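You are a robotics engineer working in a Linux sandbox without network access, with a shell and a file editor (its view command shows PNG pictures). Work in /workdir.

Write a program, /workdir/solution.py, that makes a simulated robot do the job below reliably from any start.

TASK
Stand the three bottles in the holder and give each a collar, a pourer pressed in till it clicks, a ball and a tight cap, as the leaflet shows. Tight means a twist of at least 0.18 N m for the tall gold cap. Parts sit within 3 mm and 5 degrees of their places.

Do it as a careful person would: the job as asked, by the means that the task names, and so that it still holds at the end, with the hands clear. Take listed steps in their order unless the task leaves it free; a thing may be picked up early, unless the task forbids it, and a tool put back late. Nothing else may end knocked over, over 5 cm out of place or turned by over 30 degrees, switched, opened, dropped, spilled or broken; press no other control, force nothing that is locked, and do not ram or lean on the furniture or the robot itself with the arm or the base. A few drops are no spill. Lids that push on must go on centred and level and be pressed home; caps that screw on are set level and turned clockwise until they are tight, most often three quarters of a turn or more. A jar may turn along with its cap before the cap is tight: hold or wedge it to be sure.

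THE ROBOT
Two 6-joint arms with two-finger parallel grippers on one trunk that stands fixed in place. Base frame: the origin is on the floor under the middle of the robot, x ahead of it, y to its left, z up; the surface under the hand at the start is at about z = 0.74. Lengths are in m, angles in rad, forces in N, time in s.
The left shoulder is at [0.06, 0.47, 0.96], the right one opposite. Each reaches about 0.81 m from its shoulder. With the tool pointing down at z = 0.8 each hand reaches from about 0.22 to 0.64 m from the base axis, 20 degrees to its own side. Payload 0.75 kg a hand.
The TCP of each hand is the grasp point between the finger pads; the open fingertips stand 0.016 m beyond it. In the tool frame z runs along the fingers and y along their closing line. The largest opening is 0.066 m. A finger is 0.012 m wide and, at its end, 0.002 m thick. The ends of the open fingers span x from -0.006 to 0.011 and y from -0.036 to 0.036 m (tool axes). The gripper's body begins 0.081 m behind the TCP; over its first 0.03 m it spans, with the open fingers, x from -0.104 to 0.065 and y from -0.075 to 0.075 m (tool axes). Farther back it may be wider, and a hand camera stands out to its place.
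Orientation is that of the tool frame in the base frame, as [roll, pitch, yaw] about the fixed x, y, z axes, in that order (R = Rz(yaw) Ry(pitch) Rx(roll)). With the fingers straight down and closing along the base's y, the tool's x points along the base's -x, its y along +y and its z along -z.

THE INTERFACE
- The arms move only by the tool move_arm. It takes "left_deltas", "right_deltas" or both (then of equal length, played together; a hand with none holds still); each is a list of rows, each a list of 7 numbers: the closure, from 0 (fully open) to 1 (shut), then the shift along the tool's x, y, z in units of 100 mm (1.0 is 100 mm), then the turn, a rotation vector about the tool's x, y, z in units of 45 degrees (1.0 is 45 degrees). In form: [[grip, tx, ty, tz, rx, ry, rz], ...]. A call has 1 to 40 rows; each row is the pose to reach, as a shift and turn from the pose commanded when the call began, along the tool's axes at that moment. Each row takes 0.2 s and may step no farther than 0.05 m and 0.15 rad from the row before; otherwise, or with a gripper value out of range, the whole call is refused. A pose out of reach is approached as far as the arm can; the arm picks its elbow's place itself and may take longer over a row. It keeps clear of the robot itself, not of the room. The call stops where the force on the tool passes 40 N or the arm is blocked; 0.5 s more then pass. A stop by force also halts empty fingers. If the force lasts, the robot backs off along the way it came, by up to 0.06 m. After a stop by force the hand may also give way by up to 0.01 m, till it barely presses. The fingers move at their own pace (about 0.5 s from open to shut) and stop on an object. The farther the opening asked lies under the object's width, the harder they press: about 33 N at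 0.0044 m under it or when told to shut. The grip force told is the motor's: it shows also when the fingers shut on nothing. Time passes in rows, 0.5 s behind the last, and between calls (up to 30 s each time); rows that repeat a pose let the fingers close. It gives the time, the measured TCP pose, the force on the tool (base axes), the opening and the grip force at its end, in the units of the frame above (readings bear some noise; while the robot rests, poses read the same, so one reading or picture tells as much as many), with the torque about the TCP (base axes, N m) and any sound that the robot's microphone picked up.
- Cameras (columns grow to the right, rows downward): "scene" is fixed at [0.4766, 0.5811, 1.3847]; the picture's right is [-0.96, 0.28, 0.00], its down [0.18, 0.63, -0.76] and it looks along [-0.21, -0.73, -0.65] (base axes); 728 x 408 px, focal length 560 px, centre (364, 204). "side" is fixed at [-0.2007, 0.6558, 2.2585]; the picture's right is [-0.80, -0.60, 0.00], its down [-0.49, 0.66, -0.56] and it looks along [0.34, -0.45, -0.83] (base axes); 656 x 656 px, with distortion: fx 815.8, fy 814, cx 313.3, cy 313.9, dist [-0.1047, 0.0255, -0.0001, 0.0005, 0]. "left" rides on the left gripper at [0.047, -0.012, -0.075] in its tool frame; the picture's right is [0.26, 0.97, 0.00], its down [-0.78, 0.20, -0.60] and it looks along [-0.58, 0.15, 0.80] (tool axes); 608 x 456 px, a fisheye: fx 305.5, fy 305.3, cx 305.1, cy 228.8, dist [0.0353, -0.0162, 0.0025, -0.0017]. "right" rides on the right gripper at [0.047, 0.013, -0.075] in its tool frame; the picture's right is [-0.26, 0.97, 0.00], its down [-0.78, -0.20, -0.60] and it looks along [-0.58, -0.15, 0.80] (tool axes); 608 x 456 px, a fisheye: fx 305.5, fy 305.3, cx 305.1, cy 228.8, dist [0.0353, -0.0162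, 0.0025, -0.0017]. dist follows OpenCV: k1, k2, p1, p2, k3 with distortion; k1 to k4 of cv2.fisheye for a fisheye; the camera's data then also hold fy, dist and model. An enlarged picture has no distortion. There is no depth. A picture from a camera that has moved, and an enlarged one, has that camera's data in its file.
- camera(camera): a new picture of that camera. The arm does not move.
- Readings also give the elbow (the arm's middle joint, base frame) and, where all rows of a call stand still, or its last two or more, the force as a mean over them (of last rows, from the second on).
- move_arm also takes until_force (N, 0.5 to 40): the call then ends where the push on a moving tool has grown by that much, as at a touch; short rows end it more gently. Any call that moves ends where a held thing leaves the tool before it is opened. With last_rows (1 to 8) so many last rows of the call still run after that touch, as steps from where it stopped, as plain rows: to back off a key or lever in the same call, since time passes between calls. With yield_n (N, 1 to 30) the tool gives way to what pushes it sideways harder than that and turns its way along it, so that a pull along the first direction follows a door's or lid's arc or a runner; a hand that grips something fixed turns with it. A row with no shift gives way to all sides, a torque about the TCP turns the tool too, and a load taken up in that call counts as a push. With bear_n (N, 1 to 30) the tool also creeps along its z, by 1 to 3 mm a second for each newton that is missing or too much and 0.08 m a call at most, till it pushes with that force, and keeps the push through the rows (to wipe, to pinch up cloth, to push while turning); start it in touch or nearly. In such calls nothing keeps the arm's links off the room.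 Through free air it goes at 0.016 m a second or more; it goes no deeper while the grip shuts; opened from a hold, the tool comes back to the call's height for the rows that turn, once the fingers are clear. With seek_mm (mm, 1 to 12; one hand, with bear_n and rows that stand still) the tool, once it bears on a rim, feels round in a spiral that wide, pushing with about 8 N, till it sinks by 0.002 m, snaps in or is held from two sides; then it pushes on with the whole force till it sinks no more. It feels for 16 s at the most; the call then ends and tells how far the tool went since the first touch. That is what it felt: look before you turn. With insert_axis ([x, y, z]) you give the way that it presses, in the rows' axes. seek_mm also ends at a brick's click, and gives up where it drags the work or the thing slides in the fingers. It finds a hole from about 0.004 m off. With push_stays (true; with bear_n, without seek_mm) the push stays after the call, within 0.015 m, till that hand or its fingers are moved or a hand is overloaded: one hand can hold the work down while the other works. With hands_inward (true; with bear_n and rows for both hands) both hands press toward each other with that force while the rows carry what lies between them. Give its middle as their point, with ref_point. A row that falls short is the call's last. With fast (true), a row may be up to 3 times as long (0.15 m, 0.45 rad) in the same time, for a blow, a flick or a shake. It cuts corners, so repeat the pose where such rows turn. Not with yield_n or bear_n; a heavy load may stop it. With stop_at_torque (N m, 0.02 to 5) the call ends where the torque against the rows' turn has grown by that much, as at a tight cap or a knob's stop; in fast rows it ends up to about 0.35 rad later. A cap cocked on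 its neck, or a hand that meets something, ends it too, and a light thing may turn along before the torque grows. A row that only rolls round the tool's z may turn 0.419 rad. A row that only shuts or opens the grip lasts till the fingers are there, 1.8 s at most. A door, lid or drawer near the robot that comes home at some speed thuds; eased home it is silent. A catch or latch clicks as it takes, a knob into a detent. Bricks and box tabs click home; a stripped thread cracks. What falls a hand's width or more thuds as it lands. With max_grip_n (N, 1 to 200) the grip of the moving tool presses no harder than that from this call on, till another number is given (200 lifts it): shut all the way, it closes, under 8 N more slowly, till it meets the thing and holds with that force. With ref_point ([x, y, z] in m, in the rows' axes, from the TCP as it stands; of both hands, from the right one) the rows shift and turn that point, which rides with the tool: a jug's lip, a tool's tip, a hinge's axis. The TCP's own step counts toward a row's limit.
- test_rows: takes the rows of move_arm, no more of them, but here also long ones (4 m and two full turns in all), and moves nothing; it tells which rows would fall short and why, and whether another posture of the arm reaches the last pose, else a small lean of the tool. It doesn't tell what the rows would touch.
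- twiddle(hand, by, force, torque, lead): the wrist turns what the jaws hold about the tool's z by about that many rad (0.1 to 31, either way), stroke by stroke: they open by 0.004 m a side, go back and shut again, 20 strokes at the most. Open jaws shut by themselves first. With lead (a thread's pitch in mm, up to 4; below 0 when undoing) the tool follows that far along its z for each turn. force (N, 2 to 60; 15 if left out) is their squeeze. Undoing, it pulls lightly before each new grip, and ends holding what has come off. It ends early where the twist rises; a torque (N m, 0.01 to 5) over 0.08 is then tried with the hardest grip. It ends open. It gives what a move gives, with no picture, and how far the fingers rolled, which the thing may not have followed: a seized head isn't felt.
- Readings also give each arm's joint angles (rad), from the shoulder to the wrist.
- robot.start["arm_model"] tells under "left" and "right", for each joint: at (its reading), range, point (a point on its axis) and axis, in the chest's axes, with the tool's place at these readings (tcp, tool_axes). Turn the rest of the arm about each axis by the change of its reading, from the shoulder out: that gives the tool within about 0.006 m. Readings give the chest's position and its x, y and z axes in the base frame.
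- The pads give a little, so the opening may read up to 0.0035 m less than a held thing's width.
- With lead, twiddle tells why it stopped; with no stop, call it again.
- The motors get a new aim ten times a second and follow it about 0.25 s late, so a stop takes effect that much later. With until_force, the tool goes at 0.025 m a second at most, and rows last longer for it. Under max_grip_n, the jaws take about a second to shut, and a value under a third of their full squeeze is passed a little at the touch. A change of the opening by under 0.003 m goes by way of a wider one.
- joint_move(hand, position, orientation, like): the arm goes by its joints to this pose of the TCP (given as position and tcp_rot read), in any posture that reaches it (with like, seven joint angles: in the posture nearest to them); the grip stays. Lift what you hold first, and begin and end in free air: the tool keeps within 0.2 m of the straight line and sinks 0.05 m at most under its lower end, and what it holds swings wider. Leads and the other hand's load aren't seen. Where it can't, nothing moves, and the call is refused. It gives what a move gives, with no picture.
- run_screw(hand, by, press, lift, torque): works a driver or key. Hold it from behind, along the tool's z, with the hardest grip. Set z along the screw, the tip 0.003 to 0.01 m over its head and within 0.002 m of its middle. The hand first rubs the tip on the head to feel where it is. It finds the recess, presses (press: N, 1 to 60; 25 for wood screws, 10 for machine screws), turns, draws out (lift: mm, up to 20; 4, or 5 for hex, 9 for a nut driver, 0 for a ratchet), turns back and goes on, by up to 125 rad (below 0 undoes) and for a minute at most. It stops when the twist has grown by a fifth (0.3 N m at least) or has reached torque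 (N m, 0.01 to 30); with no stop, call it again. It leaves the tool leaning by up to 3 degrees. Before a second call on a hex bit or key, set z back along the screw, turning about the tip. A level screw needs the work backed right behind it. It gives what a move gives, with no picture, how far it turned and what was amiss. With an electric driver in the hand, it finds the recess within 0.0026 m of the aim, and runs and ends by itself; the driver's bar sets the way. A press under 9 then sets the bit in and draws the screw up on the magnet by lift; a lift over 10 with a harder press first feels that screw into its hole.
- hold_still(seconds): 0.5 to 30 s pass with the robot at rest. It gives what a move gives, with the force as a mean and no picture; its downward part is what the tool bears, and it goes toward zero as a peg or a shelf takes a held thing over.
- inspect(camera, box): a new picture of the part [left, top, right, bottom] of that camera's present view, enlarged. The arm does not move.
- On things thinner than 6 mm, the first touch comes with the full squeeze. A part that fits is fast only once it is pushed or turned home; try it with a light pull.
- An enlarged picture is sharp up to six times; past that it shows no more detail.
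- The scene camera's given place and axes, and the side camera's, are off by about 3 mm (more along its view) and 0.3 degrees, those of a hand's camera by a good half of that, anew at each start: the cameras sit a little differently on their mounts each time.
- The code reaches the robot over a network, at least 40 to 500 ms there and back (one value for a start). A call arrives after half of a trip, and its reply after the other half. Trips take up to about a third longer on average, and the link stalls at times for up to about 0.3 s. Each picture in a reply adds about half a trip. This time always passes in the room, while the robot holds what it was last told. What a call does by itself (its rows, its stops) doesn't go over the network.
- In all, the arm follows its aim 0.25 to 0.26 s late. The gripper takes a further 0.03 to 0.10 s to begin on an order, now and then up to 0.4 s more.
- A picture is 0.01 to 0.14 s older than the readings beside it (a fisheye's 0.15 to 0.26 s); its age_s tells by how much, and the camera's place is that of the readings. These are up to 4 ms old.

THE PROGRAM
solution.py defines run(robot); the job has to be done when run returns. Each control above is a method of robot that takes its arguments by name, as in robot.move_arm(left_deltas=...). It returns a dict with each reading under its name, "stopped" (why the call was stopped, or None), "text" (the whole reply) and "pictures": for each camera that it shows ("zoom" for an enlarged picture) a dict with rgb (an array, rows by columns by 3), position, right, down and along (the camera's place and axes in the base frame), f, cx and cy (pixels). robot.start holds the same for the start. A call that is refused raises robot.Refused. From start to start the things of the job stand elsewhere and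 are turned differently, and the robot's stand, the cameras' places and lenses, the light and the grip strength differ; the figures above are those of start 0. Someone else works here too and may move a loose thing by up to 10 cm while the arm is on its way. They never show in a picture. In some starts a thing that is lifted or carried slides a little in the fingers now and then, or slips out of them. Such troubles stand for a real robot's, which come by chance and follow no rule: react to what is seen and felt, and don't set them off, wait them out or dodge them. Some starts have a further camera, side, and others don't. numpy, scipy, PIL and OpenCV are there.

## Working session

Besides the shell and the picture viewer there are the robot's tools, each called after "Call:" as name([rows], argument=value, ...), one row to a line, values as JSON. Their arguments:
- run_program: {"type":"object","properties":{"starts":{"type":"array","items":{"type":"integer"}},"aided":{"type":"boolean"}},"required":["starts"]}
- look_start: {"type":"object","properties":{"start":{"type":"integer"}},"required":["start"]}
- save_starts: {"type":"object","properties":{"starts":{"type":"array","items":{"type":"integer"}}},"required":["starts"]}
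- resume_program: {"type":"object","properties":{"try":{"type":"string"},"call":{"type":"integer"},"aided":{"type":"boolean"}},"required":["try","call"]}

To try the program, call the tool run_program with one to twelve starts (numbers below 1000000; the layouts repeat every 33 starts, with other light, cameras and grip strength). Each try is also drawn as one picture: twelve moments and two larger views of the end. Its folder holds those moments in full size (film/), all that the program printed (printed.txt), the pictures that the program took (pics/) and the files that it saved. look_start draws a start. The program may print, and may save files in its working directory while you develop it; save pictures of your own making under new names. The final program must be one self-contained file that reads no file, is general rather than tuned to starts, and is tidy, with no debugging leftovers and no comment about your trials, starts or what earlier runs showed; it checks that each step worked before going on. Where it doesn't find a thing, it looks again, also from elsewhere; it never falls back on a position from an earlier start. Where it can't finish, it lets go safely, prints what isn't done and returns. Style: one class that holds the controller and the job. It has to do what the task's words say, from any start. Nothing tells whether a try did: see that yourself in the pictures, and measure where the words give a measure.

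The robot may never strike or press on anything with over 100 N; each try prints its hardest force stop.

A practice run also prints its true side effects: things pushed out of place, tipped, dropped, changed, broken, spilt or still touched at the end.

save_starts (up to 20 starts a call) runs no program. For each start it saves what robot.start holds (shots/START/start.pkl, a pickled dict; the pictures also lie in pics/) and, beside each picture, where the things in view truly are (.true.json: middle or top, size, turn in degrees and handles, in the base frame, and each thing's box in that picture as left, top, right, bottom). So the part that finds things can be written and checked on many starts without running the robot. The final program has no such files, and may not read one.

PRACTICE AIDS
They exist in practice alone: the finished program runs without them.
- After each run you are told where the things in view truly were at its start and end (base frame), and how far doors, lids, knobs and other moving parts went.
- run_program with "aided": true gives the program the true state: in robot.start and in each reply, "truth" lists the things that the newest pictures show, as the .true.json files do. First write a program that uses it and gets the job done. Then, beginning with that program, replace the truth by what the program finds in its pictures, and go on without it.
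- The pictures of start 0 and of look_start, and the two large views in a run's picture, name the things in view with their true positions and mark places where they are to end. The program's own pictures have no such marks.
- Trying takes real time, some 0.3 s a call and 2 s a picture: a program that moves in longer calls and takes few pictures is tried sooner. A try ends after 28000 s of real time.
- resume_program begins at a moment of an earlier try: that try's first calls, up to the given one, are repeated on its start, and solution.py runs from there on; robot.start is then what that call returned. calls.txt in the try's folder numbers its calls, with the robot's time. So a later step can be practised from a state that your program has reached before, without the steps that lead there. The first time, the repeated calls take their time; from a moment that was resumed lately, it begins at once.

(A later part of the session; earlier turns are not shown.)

```bash
cd /workdir; ls; wc -l src/*.py dev/*.py; cat src/a_head.py
```

```text
bak
dev
pics
runs
shots
solution.py
src
start0
tmp
   360 src/a_head.py
   130 src/b_see.py
   171 src/c_job.py
   294 src/d_move.py
   426 src/e_work.py
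     4 src/z_run.py
    94 dev/base0.py
    14 dev/ed.py
    51 dev/exp1.py
    17 dev/exp2.py
     5 dev/exp3.py
    38 dev/exp4.py
    20 dev/exp5.py
    10 dev/exp6.py
    65 dev/tail.py
    31 dev/tools.py
   108 dev/vis0.py
  1838 total
"""Stands three bottles in their holder and fits each with a collar, a pourer, a ball and a cap.

Everything is found with the hand cameras, by fitting the known outlines of the parts to the edges in the
pictures. The same sightings calibrate the arms. Lengths are in m, except in the profiles (mm).
"""
from functools import lru_cache
from itertools import permutations, product
from types import SimpleNamespace as Record

import cv2
import numpy as np
from scipy.spatial.transform import Rotation

TABLE = 0.74
UP = np.array([0.0, 0.0, 1.0])
EYE = np.eye(3)
MAP_CELL = 0.003
MAP = np.stack(np.broadcast_arrays(np.arange(0.05, 0.95, MAP_CELL), np.arange(-0.85, 0.7, MAP_CELL)[:, None], TABLE), -1)

# The arms: link lengths, joint limits and the stiffness of the joints (N m/rad).
SIDE = {'left': -1, 'right': 1}
SHOULDER = {hand: np.array([0.06, -0.47 * side, 0.96]) for hand, side in SIDE.items()}
PARKING = {hand: np.array([0.27, -0.55 * side, 1.07]) for hand, side in SIDE.items()}
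UPPER_ARM, FOREARM, WRIST, CRANK = 0.305853, 0.3, 0.1998, 0.195953
JOINT_LOW = np.array([-1.6, -1.3, CRANK + 0.36, -2.2, 0.3, -3.03])
JOINT_HIGH = np.array([1.6, 1.18, 2.75, 2.2, 2.12, 3.03])
STIFFNESS = np.array([43.0, 265.0, 227.0, 10.4, 37.1, 10.4])
OPENING = 0.066
STAND_FRONT, STAND_TOP = 0.183, 0.845
# The grips to choose from: the tool's axes for each azimuth of the fingers, with their lean and their roll sideways.
AZIMUTHS = np.radians(np.arange(0, 360, 10))
LEANS = np.radians([0, 8, 16, 24, 32, 40, 50, 60, -10, -20, -30, -40, -50, 0, 0])
ROLLS = np.radians([0] * 13 + [15, -15])
GRIP_COSTS = np.repeat([0, 0.5, 1.1, 2, 2.9, 4, 7, 10, 0.6, 1.5, 5, 7, 10, 1, 1], len(AZIMUTHS))
GRIPS = Rotation.from_euler('ZYX', [(azimuth, np.pi - lean, roll) for lean, roll in zip(LEANS, ROLLS)
                                    for azimuth in AZIMUTHS]).as_matrix()
# How large an arm's errors may be: joint offsets, sag, shift and turn of the camera, shift of the shoulder.
ERROR_SIZES = np.repeat([0.02, 0.05, 0.015, 0.0002, 0.003, 0.005], 3)
PINCH = np.array([0.004, 0.0, 0.012])
# Poses from which the hands survey the table: x, y, z, azimuth, lean.
LOOKOUTS = {'right': ((0.36, -0.48, 1.03, 0, -0.35), (0.36, -0.15, 1.03, 0, -0.35),
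                      (0.52, -0.2, 1.02, -2.0, -0.45), (0.5, -0.45, 1.02, 1.6, -0.3)),
            'left': ((0.36, 0.33, 1.03, 0, -0.35), (0.36, 0.08, 1.03, 0, -0.35),
                     (0.4, 0.08, 1.0, 1.2, -0.3), (0.48, 0.25, 1.02, -1.6, -0.3))}

# Sections of the round parts, counter-clockwise: radius, height, edge (1 sharp, 0 rounded, -1 not visible).
PROFILES = {
    'ring': (((30, 0, 1), (37, 0, 1), (37, 24, 1), (32.9, 24, 1), (30, 16, 0)),),
    'bottle': (((0, 0, 0), (29.5, 0, 1), (29.5, 108, 0), (21, 118.5, 0), (13.5, 120.8, 1), (0, 120.8, 0)),
               ((9.5, 120.8, -1), (13.5, 120.8, -1), (13.5, 150, 1), (9.5, 150, 1))),
    'collar': (((15.5, 0, -1), (20, 0, 1), (20, 9, 0), (18, 13, 1), (14, 13, 1), (14, 1.5, 0)),),
    'pourer': (((0, 0, 0), (7.65, 0, 1), (9.15, 2.5, 0), (9.15, 12, -1), (13, 12, 1), (13, 14.5, 1),
                (11, 14.5, -1), (11, 27, 1), (8.95, 27, 1), (7.15, 23, 0), (7.15, 14.5, -1), (0, 14.5, 0)),),
    'cap': (((14.3, 0, 1), (17.5, 0, 1), (17.5, 36.5, 0), (16.5, 38.5, 1), (0, 38.5, 0), (0, 35, 0), (14.3, 35, -1)),),
}
RADIUS = {'ring': 0.037, 'bottle': 0.0295, 'collar': 0.02, 'pourer': 0.013, 'ball': 0.0064, 'cap': 0.0175}
HEIGHT = {'ring': 0.024, 'bottle': 0.15, 'collar': 0.013, 'pourer': 0.027, 'ball': 0.013, 'cap': 0.0385}
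GRIP_WIDTH = {'bottle': 0.027, 'collar': 0.04, 'pourer': 0.022, 'ball': 0.013, 'cap': 0.035}
GRIP_HEIGHT = {'ring': 0.02, 'bottle': 0.132, 'collar': 0.0085, 'pourer': 0.024, 'ball': 0.0085, 'cap': 0.022}
GRIP_FORCE = {'bottle': 200, 'collar': 12, 'pourer': 12, 'ball': 9, 'cap': 15}
LYING_TILT = {'bottle': np.pi / 2, 'collar': np.pi / 2, 'pourer': np.radians(68), 'cap': np.pi / 2}
PLATE, RING_PITCH, BOTTLE_WEIGHT = 0.006, 0.092, 2.0

# The assembly: the heights over a ring's floor at which each part first touches, is let go and comes to sit.
ORDER = ('bottle', 'collar', 'pourer', 'ball', 'cap')
ENTRY = {'bottle': 0.024, 'collar': 0.15, 'pourer': 0.15, 'ball': 0.165, 'cap': 0.165}
RELEASE = {'bottle': 0.0, 'collar': 0.12, 'pourer': 0.138, 'ball': 0.163, 'cap': 0.1405}
SEAT = {'bottle': 0.0, 'collar': 0.12, 'pourer': 0.1385, 'ball': 0.1535, 'cap': 0.133}
# The thread: its lead per rad and its length in rad. The twist as read holds the wrist's friction besides 0.18 N m.
THREAD_LEAD, THREAD_LENGTH, FIRM_TWIST = 0.003 / (2 * np.pi), 6 * np.pi, 0.32

# Recognition: height and radii of the rims seen from above, least share of colour, least share of matched outline.
RIMS = {'ring': (0.024, (0.033, 0.037)), 'bottle': (0.108, (0.0295,)), 'collar': (0.012, (0.014, 0.0195)),
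        'pourer': (0.027, (0.0085, 0.0115)), 'ball': (0.0065, ()), 'cap': (0.0375, (0.017,))}
COLOUR_SHARE = {'ring': 0.4, 'bottle': 0.35, 'collar': 0.12, 'pourer': 0.4, 'ball': 0.5, 'cap': 0.5}
GOOD_FIT = {'ring': 0.3, 'bottle': 0.3, 'collar': 0.3, 'pourer': 0.3, 'ball': 0.2, 'cap': 0.3}

# A step that did not work; the job looks again and repeats it.
Setback = RuntimeError


def spin(axis, angle):
    """Rotation matrices about a coordinate axis, for an angle or an array of angles."""
    cos, sin, j, k = np.cos(angle), np.sin(angle), (axis + 1) % 3, (axis + 2) % 3
    rot = np.zeros(np.shape(angle) + (3, 3))
    rot[..., axis, axis] = 1
    rot[..., j, j], rot[..., j, k], rot[..., k, j], rot[..., k, k] = cos, -sin, sin, cos
    return rot


def rotation(vector):
    return Rotation.from_rotvec(vector).as_matrix()


def rotvec(matrix):
    return Rotation.from_matrix(matrix).as_rotvec()


def length(vectors):
    return np.linalg.norm(vectors, axis=-1)


def unit(vectors):
    return vectors / (length(vectors)[..., None] + 1e-12)


def swing(source, target):
    """The smallest rotation that takes one unit vector to another."""
    normal = np.cross(source, target)
    return rotation((unit(normal) if length(normal) > 1e-7 else EYE[0]) * np.arctan2(length(normal), source @ target))


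def attitude(azimuth, lean, roll=0):
    """Tool axes with the fingers leaning from straight down towards an azimuth."""
    return spin(2, azimuth) @ spin(1, np.pi - np.asarray(lean)) @ spin(0, roll)


def azimuth_of(tool):
    return np.arctan2(-tool[0, 1], tool[1, 1])


def heading(vector):
    return np.arctan2(vector[1], vector[0])


def apart(first, second):
    """Distance between points as seen from above."""
    return length((first - second)[..., :2])


def wrapped(angle):
    return (angle + np.pi) % (2 * np.pi) - np.pi


def forward(hand, joints):
    """TCP position, tool axes and elbow position for joint angles."""
    side, q = SIDE[hand], np.moveaxis(joints, -1, 0)
    waist = spin(2, side * q[0])
    fore = waist @ spin(1, q[1] + q[2])
    tool = fore @ spin(2, side * q[3]) @ spin(1, q[4]) @ spin(2, side * q[5])
    elbow = SHOULDER[hand] + UPPER_ARM * (waist @ spin(1, q[1] + CRANK))[..., 2]
    return elbow + FOREARM * fore[..., 2] + WRIST * tool[..., 2], tool, elbow


def inverse(hand, tcp, tool):
    """Joint angles for tool poses; a pose that is too far away gives a stretched arm."""
    side = SIDE[hand]
    x, y, z = np.moveaxis(tcp - WRIST * tool[..., 2] - SHOULDER[hand], -1, 0)
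    cos = (x * x + y * y + z * z - UPPER_ARM ** 2 - FOREARM ** 2) / (2 * UPPER_ARM * FOREARM)
    bend, waist = np.arccos(np.clip(cos, -1, 1)), np.arctan2(y, x)
    upper = np.arctan2(np.hypot(x, y), z) - np.arctan2(FOREARM * np.sin(bend), UPPER_ARM + FOREARM * np.cos(bend))
    rest = np.swapaxes(spin(2, waist) @ spin(1, upper + bend), -1, -2) @ tool
    return np.stack([side * waist, upper - CRANK, bend + CRANK, side * np.arctan2(rest[..., 1, 2], rest[..., 0, 2]),
                     np.arccos(np.clip(rest[..., 2, 2], -1, 1)),
                     side * np.arctan2(rest[..., 2, 1], -rest[..., 2, 0])], -1)


def misreading(errors, joints):
    """How far the joints truly stand from their readings: six offsets and three terms of sag."""
    q = np.moveaxis(joints, -1, 0)
    hand = np.sin(q[1] + q[2]) * np.cos(q[4]) + np.cos(q[1] + q[2]) * np.cos(q[3]) * np.sin(q[4])
    fore = 0.24 * np.sin(q[1] + q[2]) + 0.05 * hand
    upper, none = 0.43 * np.sin(q[1] + CRANK) + fore, 0 * hand
    return errors[:6] + np.stack([none, errors[6] * upper, errors[7] * fore, none, errors[8] * 0.4 * hand, none], -1)


def leads(joints):
    """How far a command must lead each joint against sag and friction, to make it fall (row 0) or rise (row 1)."""
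    out = np.sin(joints[1] + CRANK)
    return np.array([[-0.8, -26.6 - 26.3 * out, -11, -1, -2, -1], [1.4, -0.6 - 9 * out, -1.6, 1, 1.5, 1]]) / 1e3


def give(hand, joints):
    """How far a command must lead each joint for every newton with which the hand is to press down."""
    heights = forward(hand, joints + 1e-6 * np.eye(7, 6))[0][:, 2]
    return (heights[6] - heights[:6]) * 1e6 / STIFFNESS


def mounted(hand, errors, tcp, tool):
    """Position and axes (as rows) of a hand's camera; errors[9:15] tell how it sits on its mount."""
    side = SIDE[hand]
    place = np.array([0.047, 0.0125 * side, -0.0745]) + errors[9:12]
    axes = np.array([[-0.2558 * side, 0.96673, 0], [-0.77565, -0.20524 * side, -0.59686],
                     [-0.577, -0.15268 * side, 0.80234]]) @ rotation(errors[12:15]).T
    return tcp + tool @ place, axes @ np.swapaxes(tool, -1, -2)


def project(view, points):
    """Pixel coordinates of points in a fisheye picture or an enlarged one."""
    x, y, z = np.moveaxis((points - view.eye) @ view.axes.T, -1, 0)
    if view.fisheye is None:
        scale = 1 / np.maximum(z, 1e-4)
    else:
        radius = np.hypot(x, y) + 1e-12
        angle = np.minimum(np.arctan2(radius, z), 1.5)
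        scale = angle * np.polyval([*view.fisheye[::-1], 1], angle ** 2) / radius
    return np.stack([x * scale, y * scale], -1) * view.focal + view.centre


def lookup(image, pixels):
    """Nearest pixel values, with the border repeated outward."""
    return image[np.clip(pixels[..., 1], 0, image.shape[0] - 1).astype(int),
                 np.clip(pixels[..., 0], 0, image.shape[1] - 1).astype(int)]


def finger_points(width, depths):
    """Corners and side middles of both fingers' sections at distances behind their tips (tool frame)."""
    return np.array([(x, side * (width / 2 + y), 0.016 - d) for side in (-1, 1) for d in depths
                     for x in (-0.0008 - 0.346 * d, 0.004, 0.0089 + 0.208 * d)
                     for y in (0.095 * d, 0.0016 + 0.425 * d)]).reshape(2, -1, 3)


def gripper_points(width):
    """Points on the fingers and on those faces of the gripper, its rails and cameras that may meet something."""
    blocks = [(np.linspace(-0.03, 0.065, 5), np.linspace(-0.03, 0.03, 3), [-0.072]),
              (np.linspace(-0.025, 0.025, 3), [-0.08, -0.055, 0.055, 0.08], [-0.078]),
              (np.linspace(-0.11, -0.055, 3), np.linspace(-0.025, 0.025, 3), [-0.085]),
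              ([-0.02, 0.02], [-0.1, 0.1], [-0.11]),
              ([-0.12, 0.065], [-0.025, 0.025], [-0.11]),
              ([-0.04, 0.04], [-0.025, 0.025], [-0.14, -0.17, -0.2, -0.23])]
    fingers = finger_points(width, (0, 0.005, 0.01, 0.014, 0.019, 0.025, 0.034, 0.045, 0.06, 0.075)).reshape(-1, 3)
    return np.concatenate([fingers] + [list(product(*block)) for block in blocks])


def finger_edges(width):
    """Points and tangents of the finger edges that the hand's camera sees against the background."""
    y = 0.4914 * width
    lines = np.array([[(-0.0008, y, 0.016), (0.0089, y, 0.016)], [(-0.0008, y, 0.016), (-0.0112, y + 0.00286, -0.014)],
                      [(0.0089, y + 0.0019, 0.016), (0.012, y + 0.0083, 0.001)]])
    first, last = np.concatenate([lines, lines * [1, -1, 1]]).swapaxes(0, 1)
    points = np.concatenate([first + share * (last - first) for share in np.linspace(0.1, 0.9, 24)])
    return points, np.tile(unit(last - first), (24, 1))


@lru_cache(None)
def section(profile):
    """The inside of a profile as a picture with five pixels to the mm, and the height of its first row."""
    corners = np.array(profile, float)[:, :2]
    low = corners[:, 1].min() - 1
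    solid = np.zeros((int((corners[:, 1].max() - low + 1) * 5), int(corners[:, 0].max() * 5 + 6)), np.uint8)
    cv2.fillPoly(solid, [np.round((corners - [0, low]) * 5).astype(np.int32)], 1)
    return cv2.erode(solid, np.ones((3, 3), np.uint8)), low


def hidden(profile, points, eye):
    """Which points a solid of revolution hides from the eye."""
    solid, low = section(profile)
    steps = np.linspace(0.1, 1, 50) ** 2 * np.hypot(2 * solid.shape[1], solid.shape[0]) / 5
    rays = points[:, None] * 1e3 + unit(eye - points)[:, None] * steps[:, None]
    cells = np.stack([np.hypot(rays[..., 0], rays[..., 1]), rays[..., 2] - low], -1) * 5 + 0.5
    return lookup(solid, cells).any(1)


def contours(profile, eye, count=96):
    """Points and tangents of the visible rims and flanks of a solid of revolution."""
    corners = np.array(profile, float)[:, :2] / 1e3
    sides = np.roll(corners, -1, 0) - corners
    normals = unit(sides[:, ::-1] * [1, -1])
    away, bearing = np.hypot(*eye[:2]) + 1e-9, np.arctan2(eye[1], eye[0])
    angles = (np.arange(count) + 0.5) * 2 * np.pi / count
    spacing = 2 * np.pi * corners[:, 0].max() / count
    points, tangents = [], []
    for i, (radius, z) in enumerate(corners):
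        if radius > 0 and profile[i][2] >= 0:
            below, above = (n[0] * (away * np.cos(angles) - radius) + n[1] * (eye[2] - z) > 0
                            for n in normals[[i - 1, i]])
            turns = spin(2, bearing + angles[below | above if profile[i][2] else below ^ above])
            points.append(turns @ [radius, 0, z])
            tangents.append(turns[..., 1])
        cos = (radius - normals[i, 1] * (eye[2] - z) / normals[i, 0]) / away if normals[i, 0] > 0.05 else 2
        steps = int(length(sides[i]) / spacing * away / length(eye))
        if abs(cos) < 1 and steps:
            along = np.insert(sides[i], 1, 0)
            flank = [radius, 0, z] + np.outer((np.arange(steps) + 0.5) / steps, along)
            for turn in spin(2, bearing + np.arccos(cos) * np.array([-1, 1])):
                points.append(flank @ turn.T)
                tangents.append(np.tile(turn @ unit(along), (steps, 1)))
    points, tangents = np.concatenate(points), np.concatenate(tangents)
    seen = ~hidden(profile, points, eye)
    return points[seen], tangents[seen]


def outline(kind, eye):
    """Points and tangents of the edges that a part shows to an eye, all in the frame of the part's foot."""
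    if kind == 'fingers':
        return finger_edges(OPENING)
    if kind == 'ball':
        turns = swing(UP, unit(eye - RADIUS[kind] * UP)) @ spin(2, np.arange(48) * np.pi / 24)
        return RADIUS[kind] * (turns[..., 0] + UP), turns[..., 1]
    return tuple(map(np.concatenate, zip(*(contours(profile, eye) for profile in PROFILES[kind]))))


def edge_peaks(view, pixels, normals, reach):
    """Offsets and strengths (0 to 1) of the picture's edges along lines through the given pixels."""
    steps = np.arange(-reach - 1, reach + 1.01, 0.5)
    lines = pixels[:, None] + steps[:, None] * normals[:, None] - 0.5
    across = (normals[:, ::-1] * [-1, 1])[:, None]
    colours = np.mean([cv2.remap(view.image, (lines + shift * across).astype(np.float32), None, cv2.INTER_CUBIC,
                                 borderMode=cv2.BORDER_REPLICATE) for shift in (-1.3, 0, 1.3)], 0)
    slope = length(colours[:, 2:] - colours[:, :-2])
    before, here, after = slope[:, :-2], slope[:, 1:-1], slope[:, 2:]
    peak = (here > before) & (here >= after)
    offsets = steps[2:-2] + peak * 0.25 * (before - after) / np.minimum(before - 2 * here + after, -1e-6)
    skew = lookup(view.slant, lines[:, 2:-2] + 0.5) - np.arctan2(normals[:, 1], normals[:, 0])[:, None]
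    return offsets, peak * here ** 2 / (here ** 2 + 9) * np.cos(skew) ** 10


def fit(view, kind, foot, axes=EYE, shift=(0.02, 0.02, 0.02), tilt=0.1, widths=(8, 4, 2, 1.2)):
    """Pulls a part's outline onto the picture's edges; shift and tilt tell how unsure the first guess is."""
    prior = np.diag(np.r_[shift, np.ones(3) * tilt] ** -2.0)
    moved = np.zeros(6)
    for width in widths:
        points, tangents = outline(kind, (view.eye - foot) @ axes)
        arms = points @ axes.T
        pixels = project(view, foot + arms)
        flow = np.stack([project(view, foot + arms + 1e-5 * step) - pixels for step in EYE], 1) * 1e5
        normals = unit(np.einsum('ni,nij->nj', tangents @ axes.T, flow))[:, ::-1] * [1, -1]
        slopes = np.einsum('nij,nj->ni', flow, normals)
        pivot = axes[:, 2] * GRIP_HEIGHT.get(kind, 0)
        slopes = np.hstack([slopes, np.cross(arms - pivot, slopes)])
        offsets, strengths = edge_peaks(view, pixels, normals, 2.5 * width)
        visible = lookup(view.free, pixels) > 0
        step = np.zeros(6)
        for spread in width * np.linspace(1, 0.55, 8):
            votes = strengths * np.exp(-0.5 * ((offsets - (slopes @ step)[:, None]) / spread) ** 2)
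            weights, targets = votes.max(1) * visible, offsets[np.arange(len(votes)), votes.argmax(1)]
            weighted = slopes.T * weights / (1 + spread ** 2)
            step = np.linalg.solve(weighted @ slopes + prior, weighted @ targets - prior @ moved)
        turn = rotation(step[3:])
        foot, axes, moved = foot + step[:3] + pivot - turn @ pivot, turn @ axes, moved + step
    return Record(kind=kind, foot=foot, axis=axes[:, 2], score=weights.sum() / max(visible.sum(), 1),
                  share=visible.mean(), doubt=np.linalg.inv(weighted @ slopes + prior),
                  pixels=pixels + normals * (slopes @ step)[:, None], weights=weights)


def grain(image):
    """Edge directions as complex numbers with doubled angle, of length 1 at strong edges."""
    across, down = cv2.Sobel(image, -1, 1, 0) / 8, cv2.Sobel(image, -1, 0, 1) / 8
    return ((across + 1j * down) ** 2).sum(2) / ((across ** 2 + down ** 2).sum(2) + 16)


def slide(view, kind, foot, axes, reach):
    """Moves a part across the line of sight, by up to reach, to where its outline matches the picture best."""
    middle = foot + axes[:, 2] * 0.8 * HEIGHT[kind]
    plane = swing(UP, unit(middle - view.eye))[:, :2].T
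    flow = (project(view, middle + 1e-3 * plane) - project(view, middle)) * 1e3
    shrink = max(1, int(length(flow).mean() * 0.0006))
    steps = int(reach * length(flow).mean() / shrink) + 1
    field = grain(cv2.resize(view.image, None, fx=1 / shrink, fy=1 / shrink, interpolation=cv2.INTER_AREA))
    rows, columns = field.shape
    field = np.pad(field * cv2.resize(view.free, (columns, rows)), 2 * steps)
    points, tangents = outline(kind, (view.eye - foot) @ axes)
    pixels = project(view, foot + points @ axes.T)
    courses = unit(project(view, foot + (points + 1e-4 * tangents) @ axes.T) - pixels) @ [1, -1j]
    score = np.zeros((2 * steps + 1, 2 * steps + 1))
    for (x, y), course in zip(np.floor(pixels / shrink).astype(int) + steps, courses):
        if 0 <= x < columns + 2 * steps and 0 <= y < rows + 2 * steps:
            score -= (field[y:y + 2 * steps + 1, x:x + 2 * steps + 1] * course ** 2).real
    best = np.array(np.unravel_index(score.argmax(), score.shape)[::-1])
    return foot + np.linalg.solve(flow.T, (best - steps) * shrink) @ plane
```

```bash
cd /workdir; cat src/b_see.py src/c_job.py
```

```text
def cover(view, points, image, value, margin=0):
    """Paints the area that the convex hull of some points takes up in a view."""
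    ahead = points[(points - view.eye) @ view.axes[2] > 0]
    if len(ahead):
        hull = cv2.convexHull(np.round(project(view, ahead) - 0.5).astype(np.int32))
        cv2.fillConvexPoly(image, hull, value)
        cv2.polylines(image, [hull], True, value, max(2 * margin, 1))
    return image


def shell(part):
    """Points all round the surface of a part, in sixteen sections."""
    if part.kind == 'ball':
        corners = [RADIUS['ball'] * np.array([np.sin(a), 0, 1 - np.cos(a)]) for a in np.linspace(0.2, 2.94, 6)]
    else:
        corners = [(r / 1e3, 0, z / 1e3) for profile in PROFILES[part.kind] for r, z, _ in profile]
    points = np.einsum('nij,mj->nmi', spin(2, np.arange(16) * np.pi / 8), corners).reshape(-1, 3)
    return part.foot + points @ swing(UP, part.axis).T


def colours_of(image):
    """For the mat and for each kind of part, which pixels could be showing it."""
    hue, purity, light = np.moveaxis(cv2.cvtColor(image / 255, cv2.COLOR_RGB2HSV), -1, 0)
    green = (hue > 80) & (hue < 178) & (purity > 0.13) & (light > 0.14)
    pale = (purity < 0.25) & (light > 0.28)
    return {'mat': green, 'ball': green, 'ring': pale, 'pourer': pale,
            'bottle': ((hue > 330) | (hue < 15)) & (purity > 0.4),
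            'collar': (hue > 195) & (hue < 275) & (purity > 0.15),
            'cap': (hue > 25) & (hue < 80) & (purity > 0.45) | (image[..., :2].min(2) > 235)}


def judge(view, part, guess):
    """Adds to a fitted part how it rests, how much of it has its colour, and how much of its surroundings is mat."""
    part.level, part.rest = guess.foot[2], spin(2, heading(part.axis) - heading(guess.axis)) @ guess.axis
    area, wider = (cover(view, shell(part), np.zeros_like(view.free), 1, margin) & view.free for margin in (0, 6))
    part.colour = view.colours[part.kind][area > 0].sum() / max(area.sum(), 1)
    part.on_mat = view.colours['mat'][wider > area].sum() / max((wider > area).sum(), 1)
    return part


def candidates(view, kind, fallen=False, reach=0.45, cell=0.0015):
    """Places on the table where the picture shows a standing part's rims, or the colour of a ball or fallen part."""
    level = TABLE + (PLATE if kind == 'ring' else 0)
    ticks = np.arange(-reach, reach, cell)
    grid = np.stack(np.broadcast_arrays(view.eye[0] + ticks, view.eye[1] + ticks[:, None], level), -1)
    height, radii = RIMS[kind]
    pixels = (project(view, grid + (RADIUS[kind] if fallen else height) * UP) - 0.5).astype(np.float32)
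    plan, tint, mat, free = (cv2.remap(layer.astype(np.float32), pixels, None, cv2.INTER_LINEAR)
                             for layer in (view.image, view.colours[kind], view.colours['mat'], view.free))
    if kind == 'ball':
        green = (plan[..., 1] - plan[..., 0]) / (plan[..., 1] + 40)
        around = cv2.circle(np.zeros((17, 17), np.uint8), (8, 8), 8, 1)
        score = 6 * (cv2.GaussianBlur(green, (0, 0), 2) - cv2.dilate(cv2.GaussianBlur(green, (0, 0), 1), around)) * free
    elif fallen:
        inner, outer = (cv2.GaussianBlur((tint + 1 - mat) * free, (0, 0), share * RADIUS[kind] / cell)
                        for share in (0.75, 1.3))
        score = 2 * (inner - outer)
    else:
        ticks = np.arange(-28, 29) * cell
        offset = ticks + 1j * ticks[:, None]
        ring = sum(np.exp(-0.5 * ((abs(offset) - radius) / 0.001) ** 2) for radius in radii)
        ring = ring / ring.sum() * np.exp(2j * np.angle(offset))
        field = grain(plan) * free
        score = cv2.filter2D(field.real, -1, ring.real) + cv2.filter2D(field.imag, -1, ring.imag)
    score *= cv2.blur(tint, (int(1.8 * RADIUS[kind] / cell) | 1,) * 2) > 0.6 * COLOUR_SHARE[kind]
    peaks = (score >= cv2.dilate(score, np.ones((21, 21), np.uint8))) & (score > 0.25)
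    return grid[peaks][np.argsort(-score[peaks])[:7]]


def detect(view, kinds, tilt=0.01):
    """All standing parts of these kinds that a view shows well."""
    found = []
    for kind in kinds:
        for foot in candidates(view, kind):
            doubt = 0.002 + tilt * length(foot - view.eye)
            part = judge(view, fit(view, kind, foot, EYE, (0.02, 0.02, doubt), tilt, (3, 1.8, 1.1)), thing(kind, foot))
            if (part.score > GOOD_FIT[kind] and part.share > 0.75 and part.colour > COLOUR_SHARE[kind]
                    and (part.on_mat > 0.25 or kind in ('ring', 'ball'))):
                found.append(part)
    found.sort(key=lambda part: -RADIUS[part.kind] * part.score)
    kept, taken = [], np.zeros_like(view.free)
    for part in found:
        if not lookup(taken, project(view, middle_of(part))):
            kept.append(part)
            cover(view, shell(part), taken, int(part.kind != 'ring'))
    return kept


def thing(kind, foot, axis=UP):
    """A part or a ring; a fallen part is held by its widest middle, and tried lists the grips that have failed."""
    hold, width = (GRIP_HEIGHT[kind], GRIP_WIDTH.get(kind)) if axis[2] > 0.9 else (HEIGHT[kind] / 2, 2 * RADIUS[kind])
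    return Record(kind=kind, foot=foot, axis=axis, hold=hold, width=width, state='loose', stack=[], tried=[],
                  charted=False)


def rested(kind, point, headings, tilt=None):
    """A part at a point of the table in the ways it can rest: standing, lying towards some headings, on its head."""
    lying = attitude(np.array(headings), np.pi - (tilt or LYING_TILT[kind]))[..., 2] if kind in LYING_TILT else ()
    axes = [UP, *lying] + [-UP] * (kind in ('collar', 'pourer', 'cap'))
    parts = [thing(kind, point - HEIGHT[kind] / 2 * axis, axis) for axis in axes]
    for part in parts:
        part.foot[2] += point[2] - shell(part)[:, 2].min()
    return parts


def middle_of(part):
    """The point on a part's axis at which it is held when it stands."""
    return part.foot + part.axis * GRIP_HEIGHT[part.kind]


def headroom(part):
    """How far the fingers must rise from their hold on a part to be well above it."""
    return shell(part)[:, 2].max() - part.foot[2] - part.hold * part.axis[2] + 0.022


def matching(costs, source, target):
    """For each grip on a part that rests as source does, the least of the costs of setting it down as target."""
    before, after = (heading((part.axis @ GRIPS)[:, ::2].T) for part in (source, target))
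    alike = (np.cos(before[:, None] - after) > np.cos(0.06)) | (source.kind == 'ball')
    return np.where(alike, costs[:, None], np.inf).min(2)


def sighting(view, part):
    """A fitted part as a measurement in the camera's frame; sightings with one mark are of the same place."""
    ray = middle_of(part) - view.eye
    spread = 2 * part.doubt[:3, :3] + (0.0002 ** 2 + 0.0015 ** 2 * ray @ ray) * EYE + 0.008 ** 2 * np.outer(ray, ray)
    return Record(hand=view.hand, joints=view.joints, point=view.axes @ ray, spread=spread, kind=part.kind, mark=None,
                  level=part.level + GRIP_HEIGHT[part.kind] * part.rest[2], axis=part.rest, score=part.score)


class Job:
    """The controller of both arms and the assembly job."""

    def __init__(self, robot):
        self.robot, self.reply = robot, robot.start
        self.arms = {hand: Record(errors=np.zeros(18), mount=np.zeros(18), home=self.joints(hand), command=None,
                                  stopped=False, width=OPENING, drag=np.zeros((2, 6)), load=None) for hand in SIDE}
        self.sightings, self.things, self.heard = [], [], ''
        self.hand = self.last_seen = None
        self.relief = np.zeros(MAP.shape[:2])
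        for hand, arm in self.arms.items():
            view = self.view_of(hand, robot.start['pictures'][hand])
            view.free[:] = 1
            fingers = fit(view, 'fingers', np.zeros(3), shift=[0.003] * 3, tilt=1e-6)
            if fingers.score > 0.5:
                arm.errors[9:12] = arm.mount[9:12] = -fingers.foot

    def known(self, *kinds):
        """The rings, or the parts on the table, of these kinds."""
        return [one for one in self.things if one.kind in kinds and one.state == 'loose']

    def missing(self):
        """The kinds of which a part is unaccounted for."""
        return [kind for kind in ORDER if sum(one.kind == kind and one.state != 'lost' for one in self.things) < 3]

    def obstacles(self, *ignored):
        return [one for one in self.things
                if one.state not in ('held', 'lost') and not any(one is other for other in ignored)]

    # Seeing

    def true_pose(self, hand, joints, errors=None):
        errors = self.arms[hand].errors if errors is None else errors
        tcp, tool, _ = forward(hand, joints + misreading(errors, joints))
        return tcp + errors[15:], tool

    def lens(self, hand):
        """A hand's camera in the tool's frame, with the mask of what the fingers leave free."""
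        picture = self.robot.start['pictures'][hand]
        view = Record(hand=hand, focal=np.array([picture['f'], picture['fy']]), fisheye=picture['dist'],
                      centre=np.array([picture['cx'], picture['cy']]))
        lit = cv2.blur(picture['rgb'].max(2), (5, 5)) > 5
        view.free = cv2.erode(lit.astype(np.uint8), np.ones((9, 9)), borderValue=0)
        view.eye, view.axes = mounted(hand, self.arms[hand].errors, np.zeros(3), EYE)
        for depths, margin in (((0, 0.02, 0.04), 2), ((0.04, 0.06, 0.08), 12)):
            for finger in finger_points(self.reply[hand + '_gripper_width'], depths):
                cover(view, finger, view.free, 0, margin)
        return view

    def view_of(self, hand, picture):
        """A hand's picture, prepared for fitting in the tool's frame."""
        view = self.lens(hand)
        view.joints, view.image = self.joints(hand), cv2.GaussianBlur(picture['rgb'].astype(np.float32), (0, 0), 0.7)
        view.colours, view.slant = colours_of(view.image), np.angle(grain(view.image)) / 2
        return view

    def look(self, hand):
        """Takes a picture; a part in the hand, which may have slid down, is measured anew in it and masked out."""
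        view, load = self.view_of(hand, self.robot.camera(camera=hand)['pictures'][hand]), self.arms[hand].load
        if load:
            axes, feet = swing(UP, load.axis), load.foot - np.outer([0, 0.005, 0.01, 0.015], self.pose(hand)[1][2])
            seen = max((fit(view, load.kind, foot, axes, (0.003, 0.001, 0.003), 0.05, widths)
                        for foot in (*feet, slide(view, load.kind, load.foot, axes, 0.006))
                        for widths in ((8, 4, 2, 1.2), (3, 2, 1.2))), key=lambda part: part.score)
            self.trace('held', view, seen)
            load.seen = seen.score > GOOD_FIT[load.kind]
            if load.seen:
                load.foot, load.axis = seen.foot, seen.axis
            cover(view, shell(load), view.free, 0, 3)
        return self.located(view)

    def spot(self, view, part, reach=0.012, postures=()):
        """Measures a part at about its expected place, where it may have other postures; None if it is not seen."""
        view, fits = Record(**{**vars(view), 'free': view.free.copy()}), []
        for other in self.obstacles(part):
            sections = shell(other).reshape(16, -1, 3)
            for piece in np.hstack([sections, np.roll(sections, 1, 0)]) if apart(other.foot, part.foot) > 0.015 else ():
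                if apart(piece.mean(0), view.eye) < apart(middle_of(part), view.eye):
                    cover(view, piece, view.free, 0)
        for guess in (part, *postures):
            axes = swing(UP, guess.axis)
            for foot in (guess.foot, slide(view, part.kind, guess.foot, axes, reach)):
                seen = fit(view, part.kind, foot, axes, (0.005, 0.005, 0.003), (0.01, 0.01, 0.2), (4, 2, 1.2))
                fits.append(((seen.score + 0.04 * (guess is part)) * seen.share, seen, guess))
        seen = judge(view, *max(fits, key=lambda fitted: fitted[0])[1:])
        self.trace('spot', view, seen, part, fits)
        if seen.score > GOOD_FIT[part.kind] and seen.share > 0.35 and seen.colour > 0.5 * COLOUR_SHARE[part.kind]:
            return seen
        return None

    def trace(self, *args):
        pass

    def located(self, view):
        """Gives a view the camera's place that follows from the present calibration."""
        view.tcp, view.tool = self.true_pose(view.hand, view.joints)
        view.eye, view.axes = mounted(view.hand, self.arms[view.hand].errors, view.tcp, view.tool)
        return view

    def foot_of(self, sight, doubt=0.0003):
        """Where a sighted part stands, given that its height is known to within doubt."""
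        eye, axes = mounted(sight.hand, self.arms[sight.hand].errors, *self.true_pose(sight.hand, sight.joints))
        point = eye + sight.point @ axes
        point += sight.spread[2] * (sight.level - point[2]) / (sight.spread[2, 2] + doubt ** 2)
        return point - GRIP_HEIGHT[sight.kind] * sight.axis

    def calibrate(self):
        """Finds the errors of both arms that make all sightings agree with each other and with the table."""
        hands, joints, points, spreads, levels, marks = (
            np.array([getattr(sight, name) for sight in self.sightings if sight.kind != 'ball'])
            for name in ('hand', 'joints', 'point', 'spread', 'level', 'mark'))
        whiten = np.linalg.inv(np.linalg.cholesky(spreads))
        marks = np.unique(marks, return_inverse=True)[1]
        members = (marks == np.arange(marks.max() + 1)[:, None]).astype(float)

        def misfit(unknowns, trust):
            places, strays = -np.outer(levels, UP), []
            for (hand, arm), scaled in zip(self.arms.items(), unknowns.reshape(2, -1)):
                errors, own = arm.mount + scaled * ERROR_SIZES, hands == hand
                eyes, axes = mounted(hand, errors, *self.true_pose(hand, joints[own], errors))
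                places[own] += eyes + np.einsum('nij,ni->nj', axes, points[own])
                strays.append((self.true_pose(hand, arm.home, errors)[0] - forward(hand, arm.home)[0]) / 0.004)
            weights = np.einsum('n,nki,nkj->nij', trust ** 2, whiten, whiten)[:, :2]
            means = np.linalg.solve(np.tensordot(members, weights[..., :2], 1),
                                    np.tensordot(members, weights @ places[..., None], 1))
            places[:, :2] -= means[marks, :, 0]
            return np.concatenate([(whiten @ places[..., None])[..., 0] * trust[:, None], strays])

        unknowns = np.concatenate([(arm.errors - arm.mount) / ERROR_SIZES for arm in self.arms.values()])
        trust, steps = np.ones(len(hands)), np.eye(len(unknowns))
        for _ in range(5):
            sizes = length(misfit(unknowns, trust)[:len(trust)]) / trust
            trust = 1 / np.hypot(1, sizes / max(2.0, 1.5 * np.median(sizes)))
            left = misfit(unknowns, trust).ravel()
            slopes = np.array([misfit(unknowns + 1e-4 * step, trust).ravel() - left for step in steps]) * 1e4
            unknowns = unknowns - np.linalg.solve(slopes @ slopes.T + steps, slopes @ left + unknowns)
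        for arm, scaled in zip(self.arms.values(), unknowns.reshape(2, -1)):
            arm.errors = arm.mount + scaled * ERROR_SIZES
        return sizes

    def match(self, batches, gate, slip):
        """Groups the sightings of several views by place; each view may be off as a whole by up to slip."""
        groups = []
        for batch in sorted(batches, key=len, reverse=True):
            feet = [self.foot_of(sight) for sight in batch]
            gaps = np.array([np.zeros(3)] + [group.foot - foot for sight, foot in zip(batch, feet) for group in groups
                                             if group.kind == sight.kind and length(group.foot - foot) < slip])
            shift = max(gaps, key=lambda gap: (length(gaps[1:] - gap) < gate).sum())
            for sight, foot in zip(batch, feet):
                group = next((group for group in groups if group.kind == sight.kind
                              and length(group.foot - foot - shift) < gate), None)
                if group is None:
                    group = Record(kind=sight.kind, foot=foot + shift, axis=UP, mark=len(groups), sights=[])
                    groups.append(group)
                group.sights.append(sight)
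                sight.mark = group.mark
        self.sightings = sum(batches, [])
        self.sizes = self.calibrate()
        return groups

    def interpret(self, views):
        """Calibrates the arms on the parts that several views have in common, and lists those parts."""
        for tilt, rounds in ((0.05, ((0, 0), (0.02, 0.06), (0.015, 0.04))), (0.005, ((0.012, 0.02), (0.012, 0)))):
            batches = [[sighting(view, part) for part in detect(self.located(view), RIMS, tilt)] for view in views]
            for gate, slip in rounds:
                groups = self.match(batches, gate, slip)
        for group in groups:
            group.foot = np.median([self.foot_of(sight) for sight in group.sights], 0)
        return groups
```

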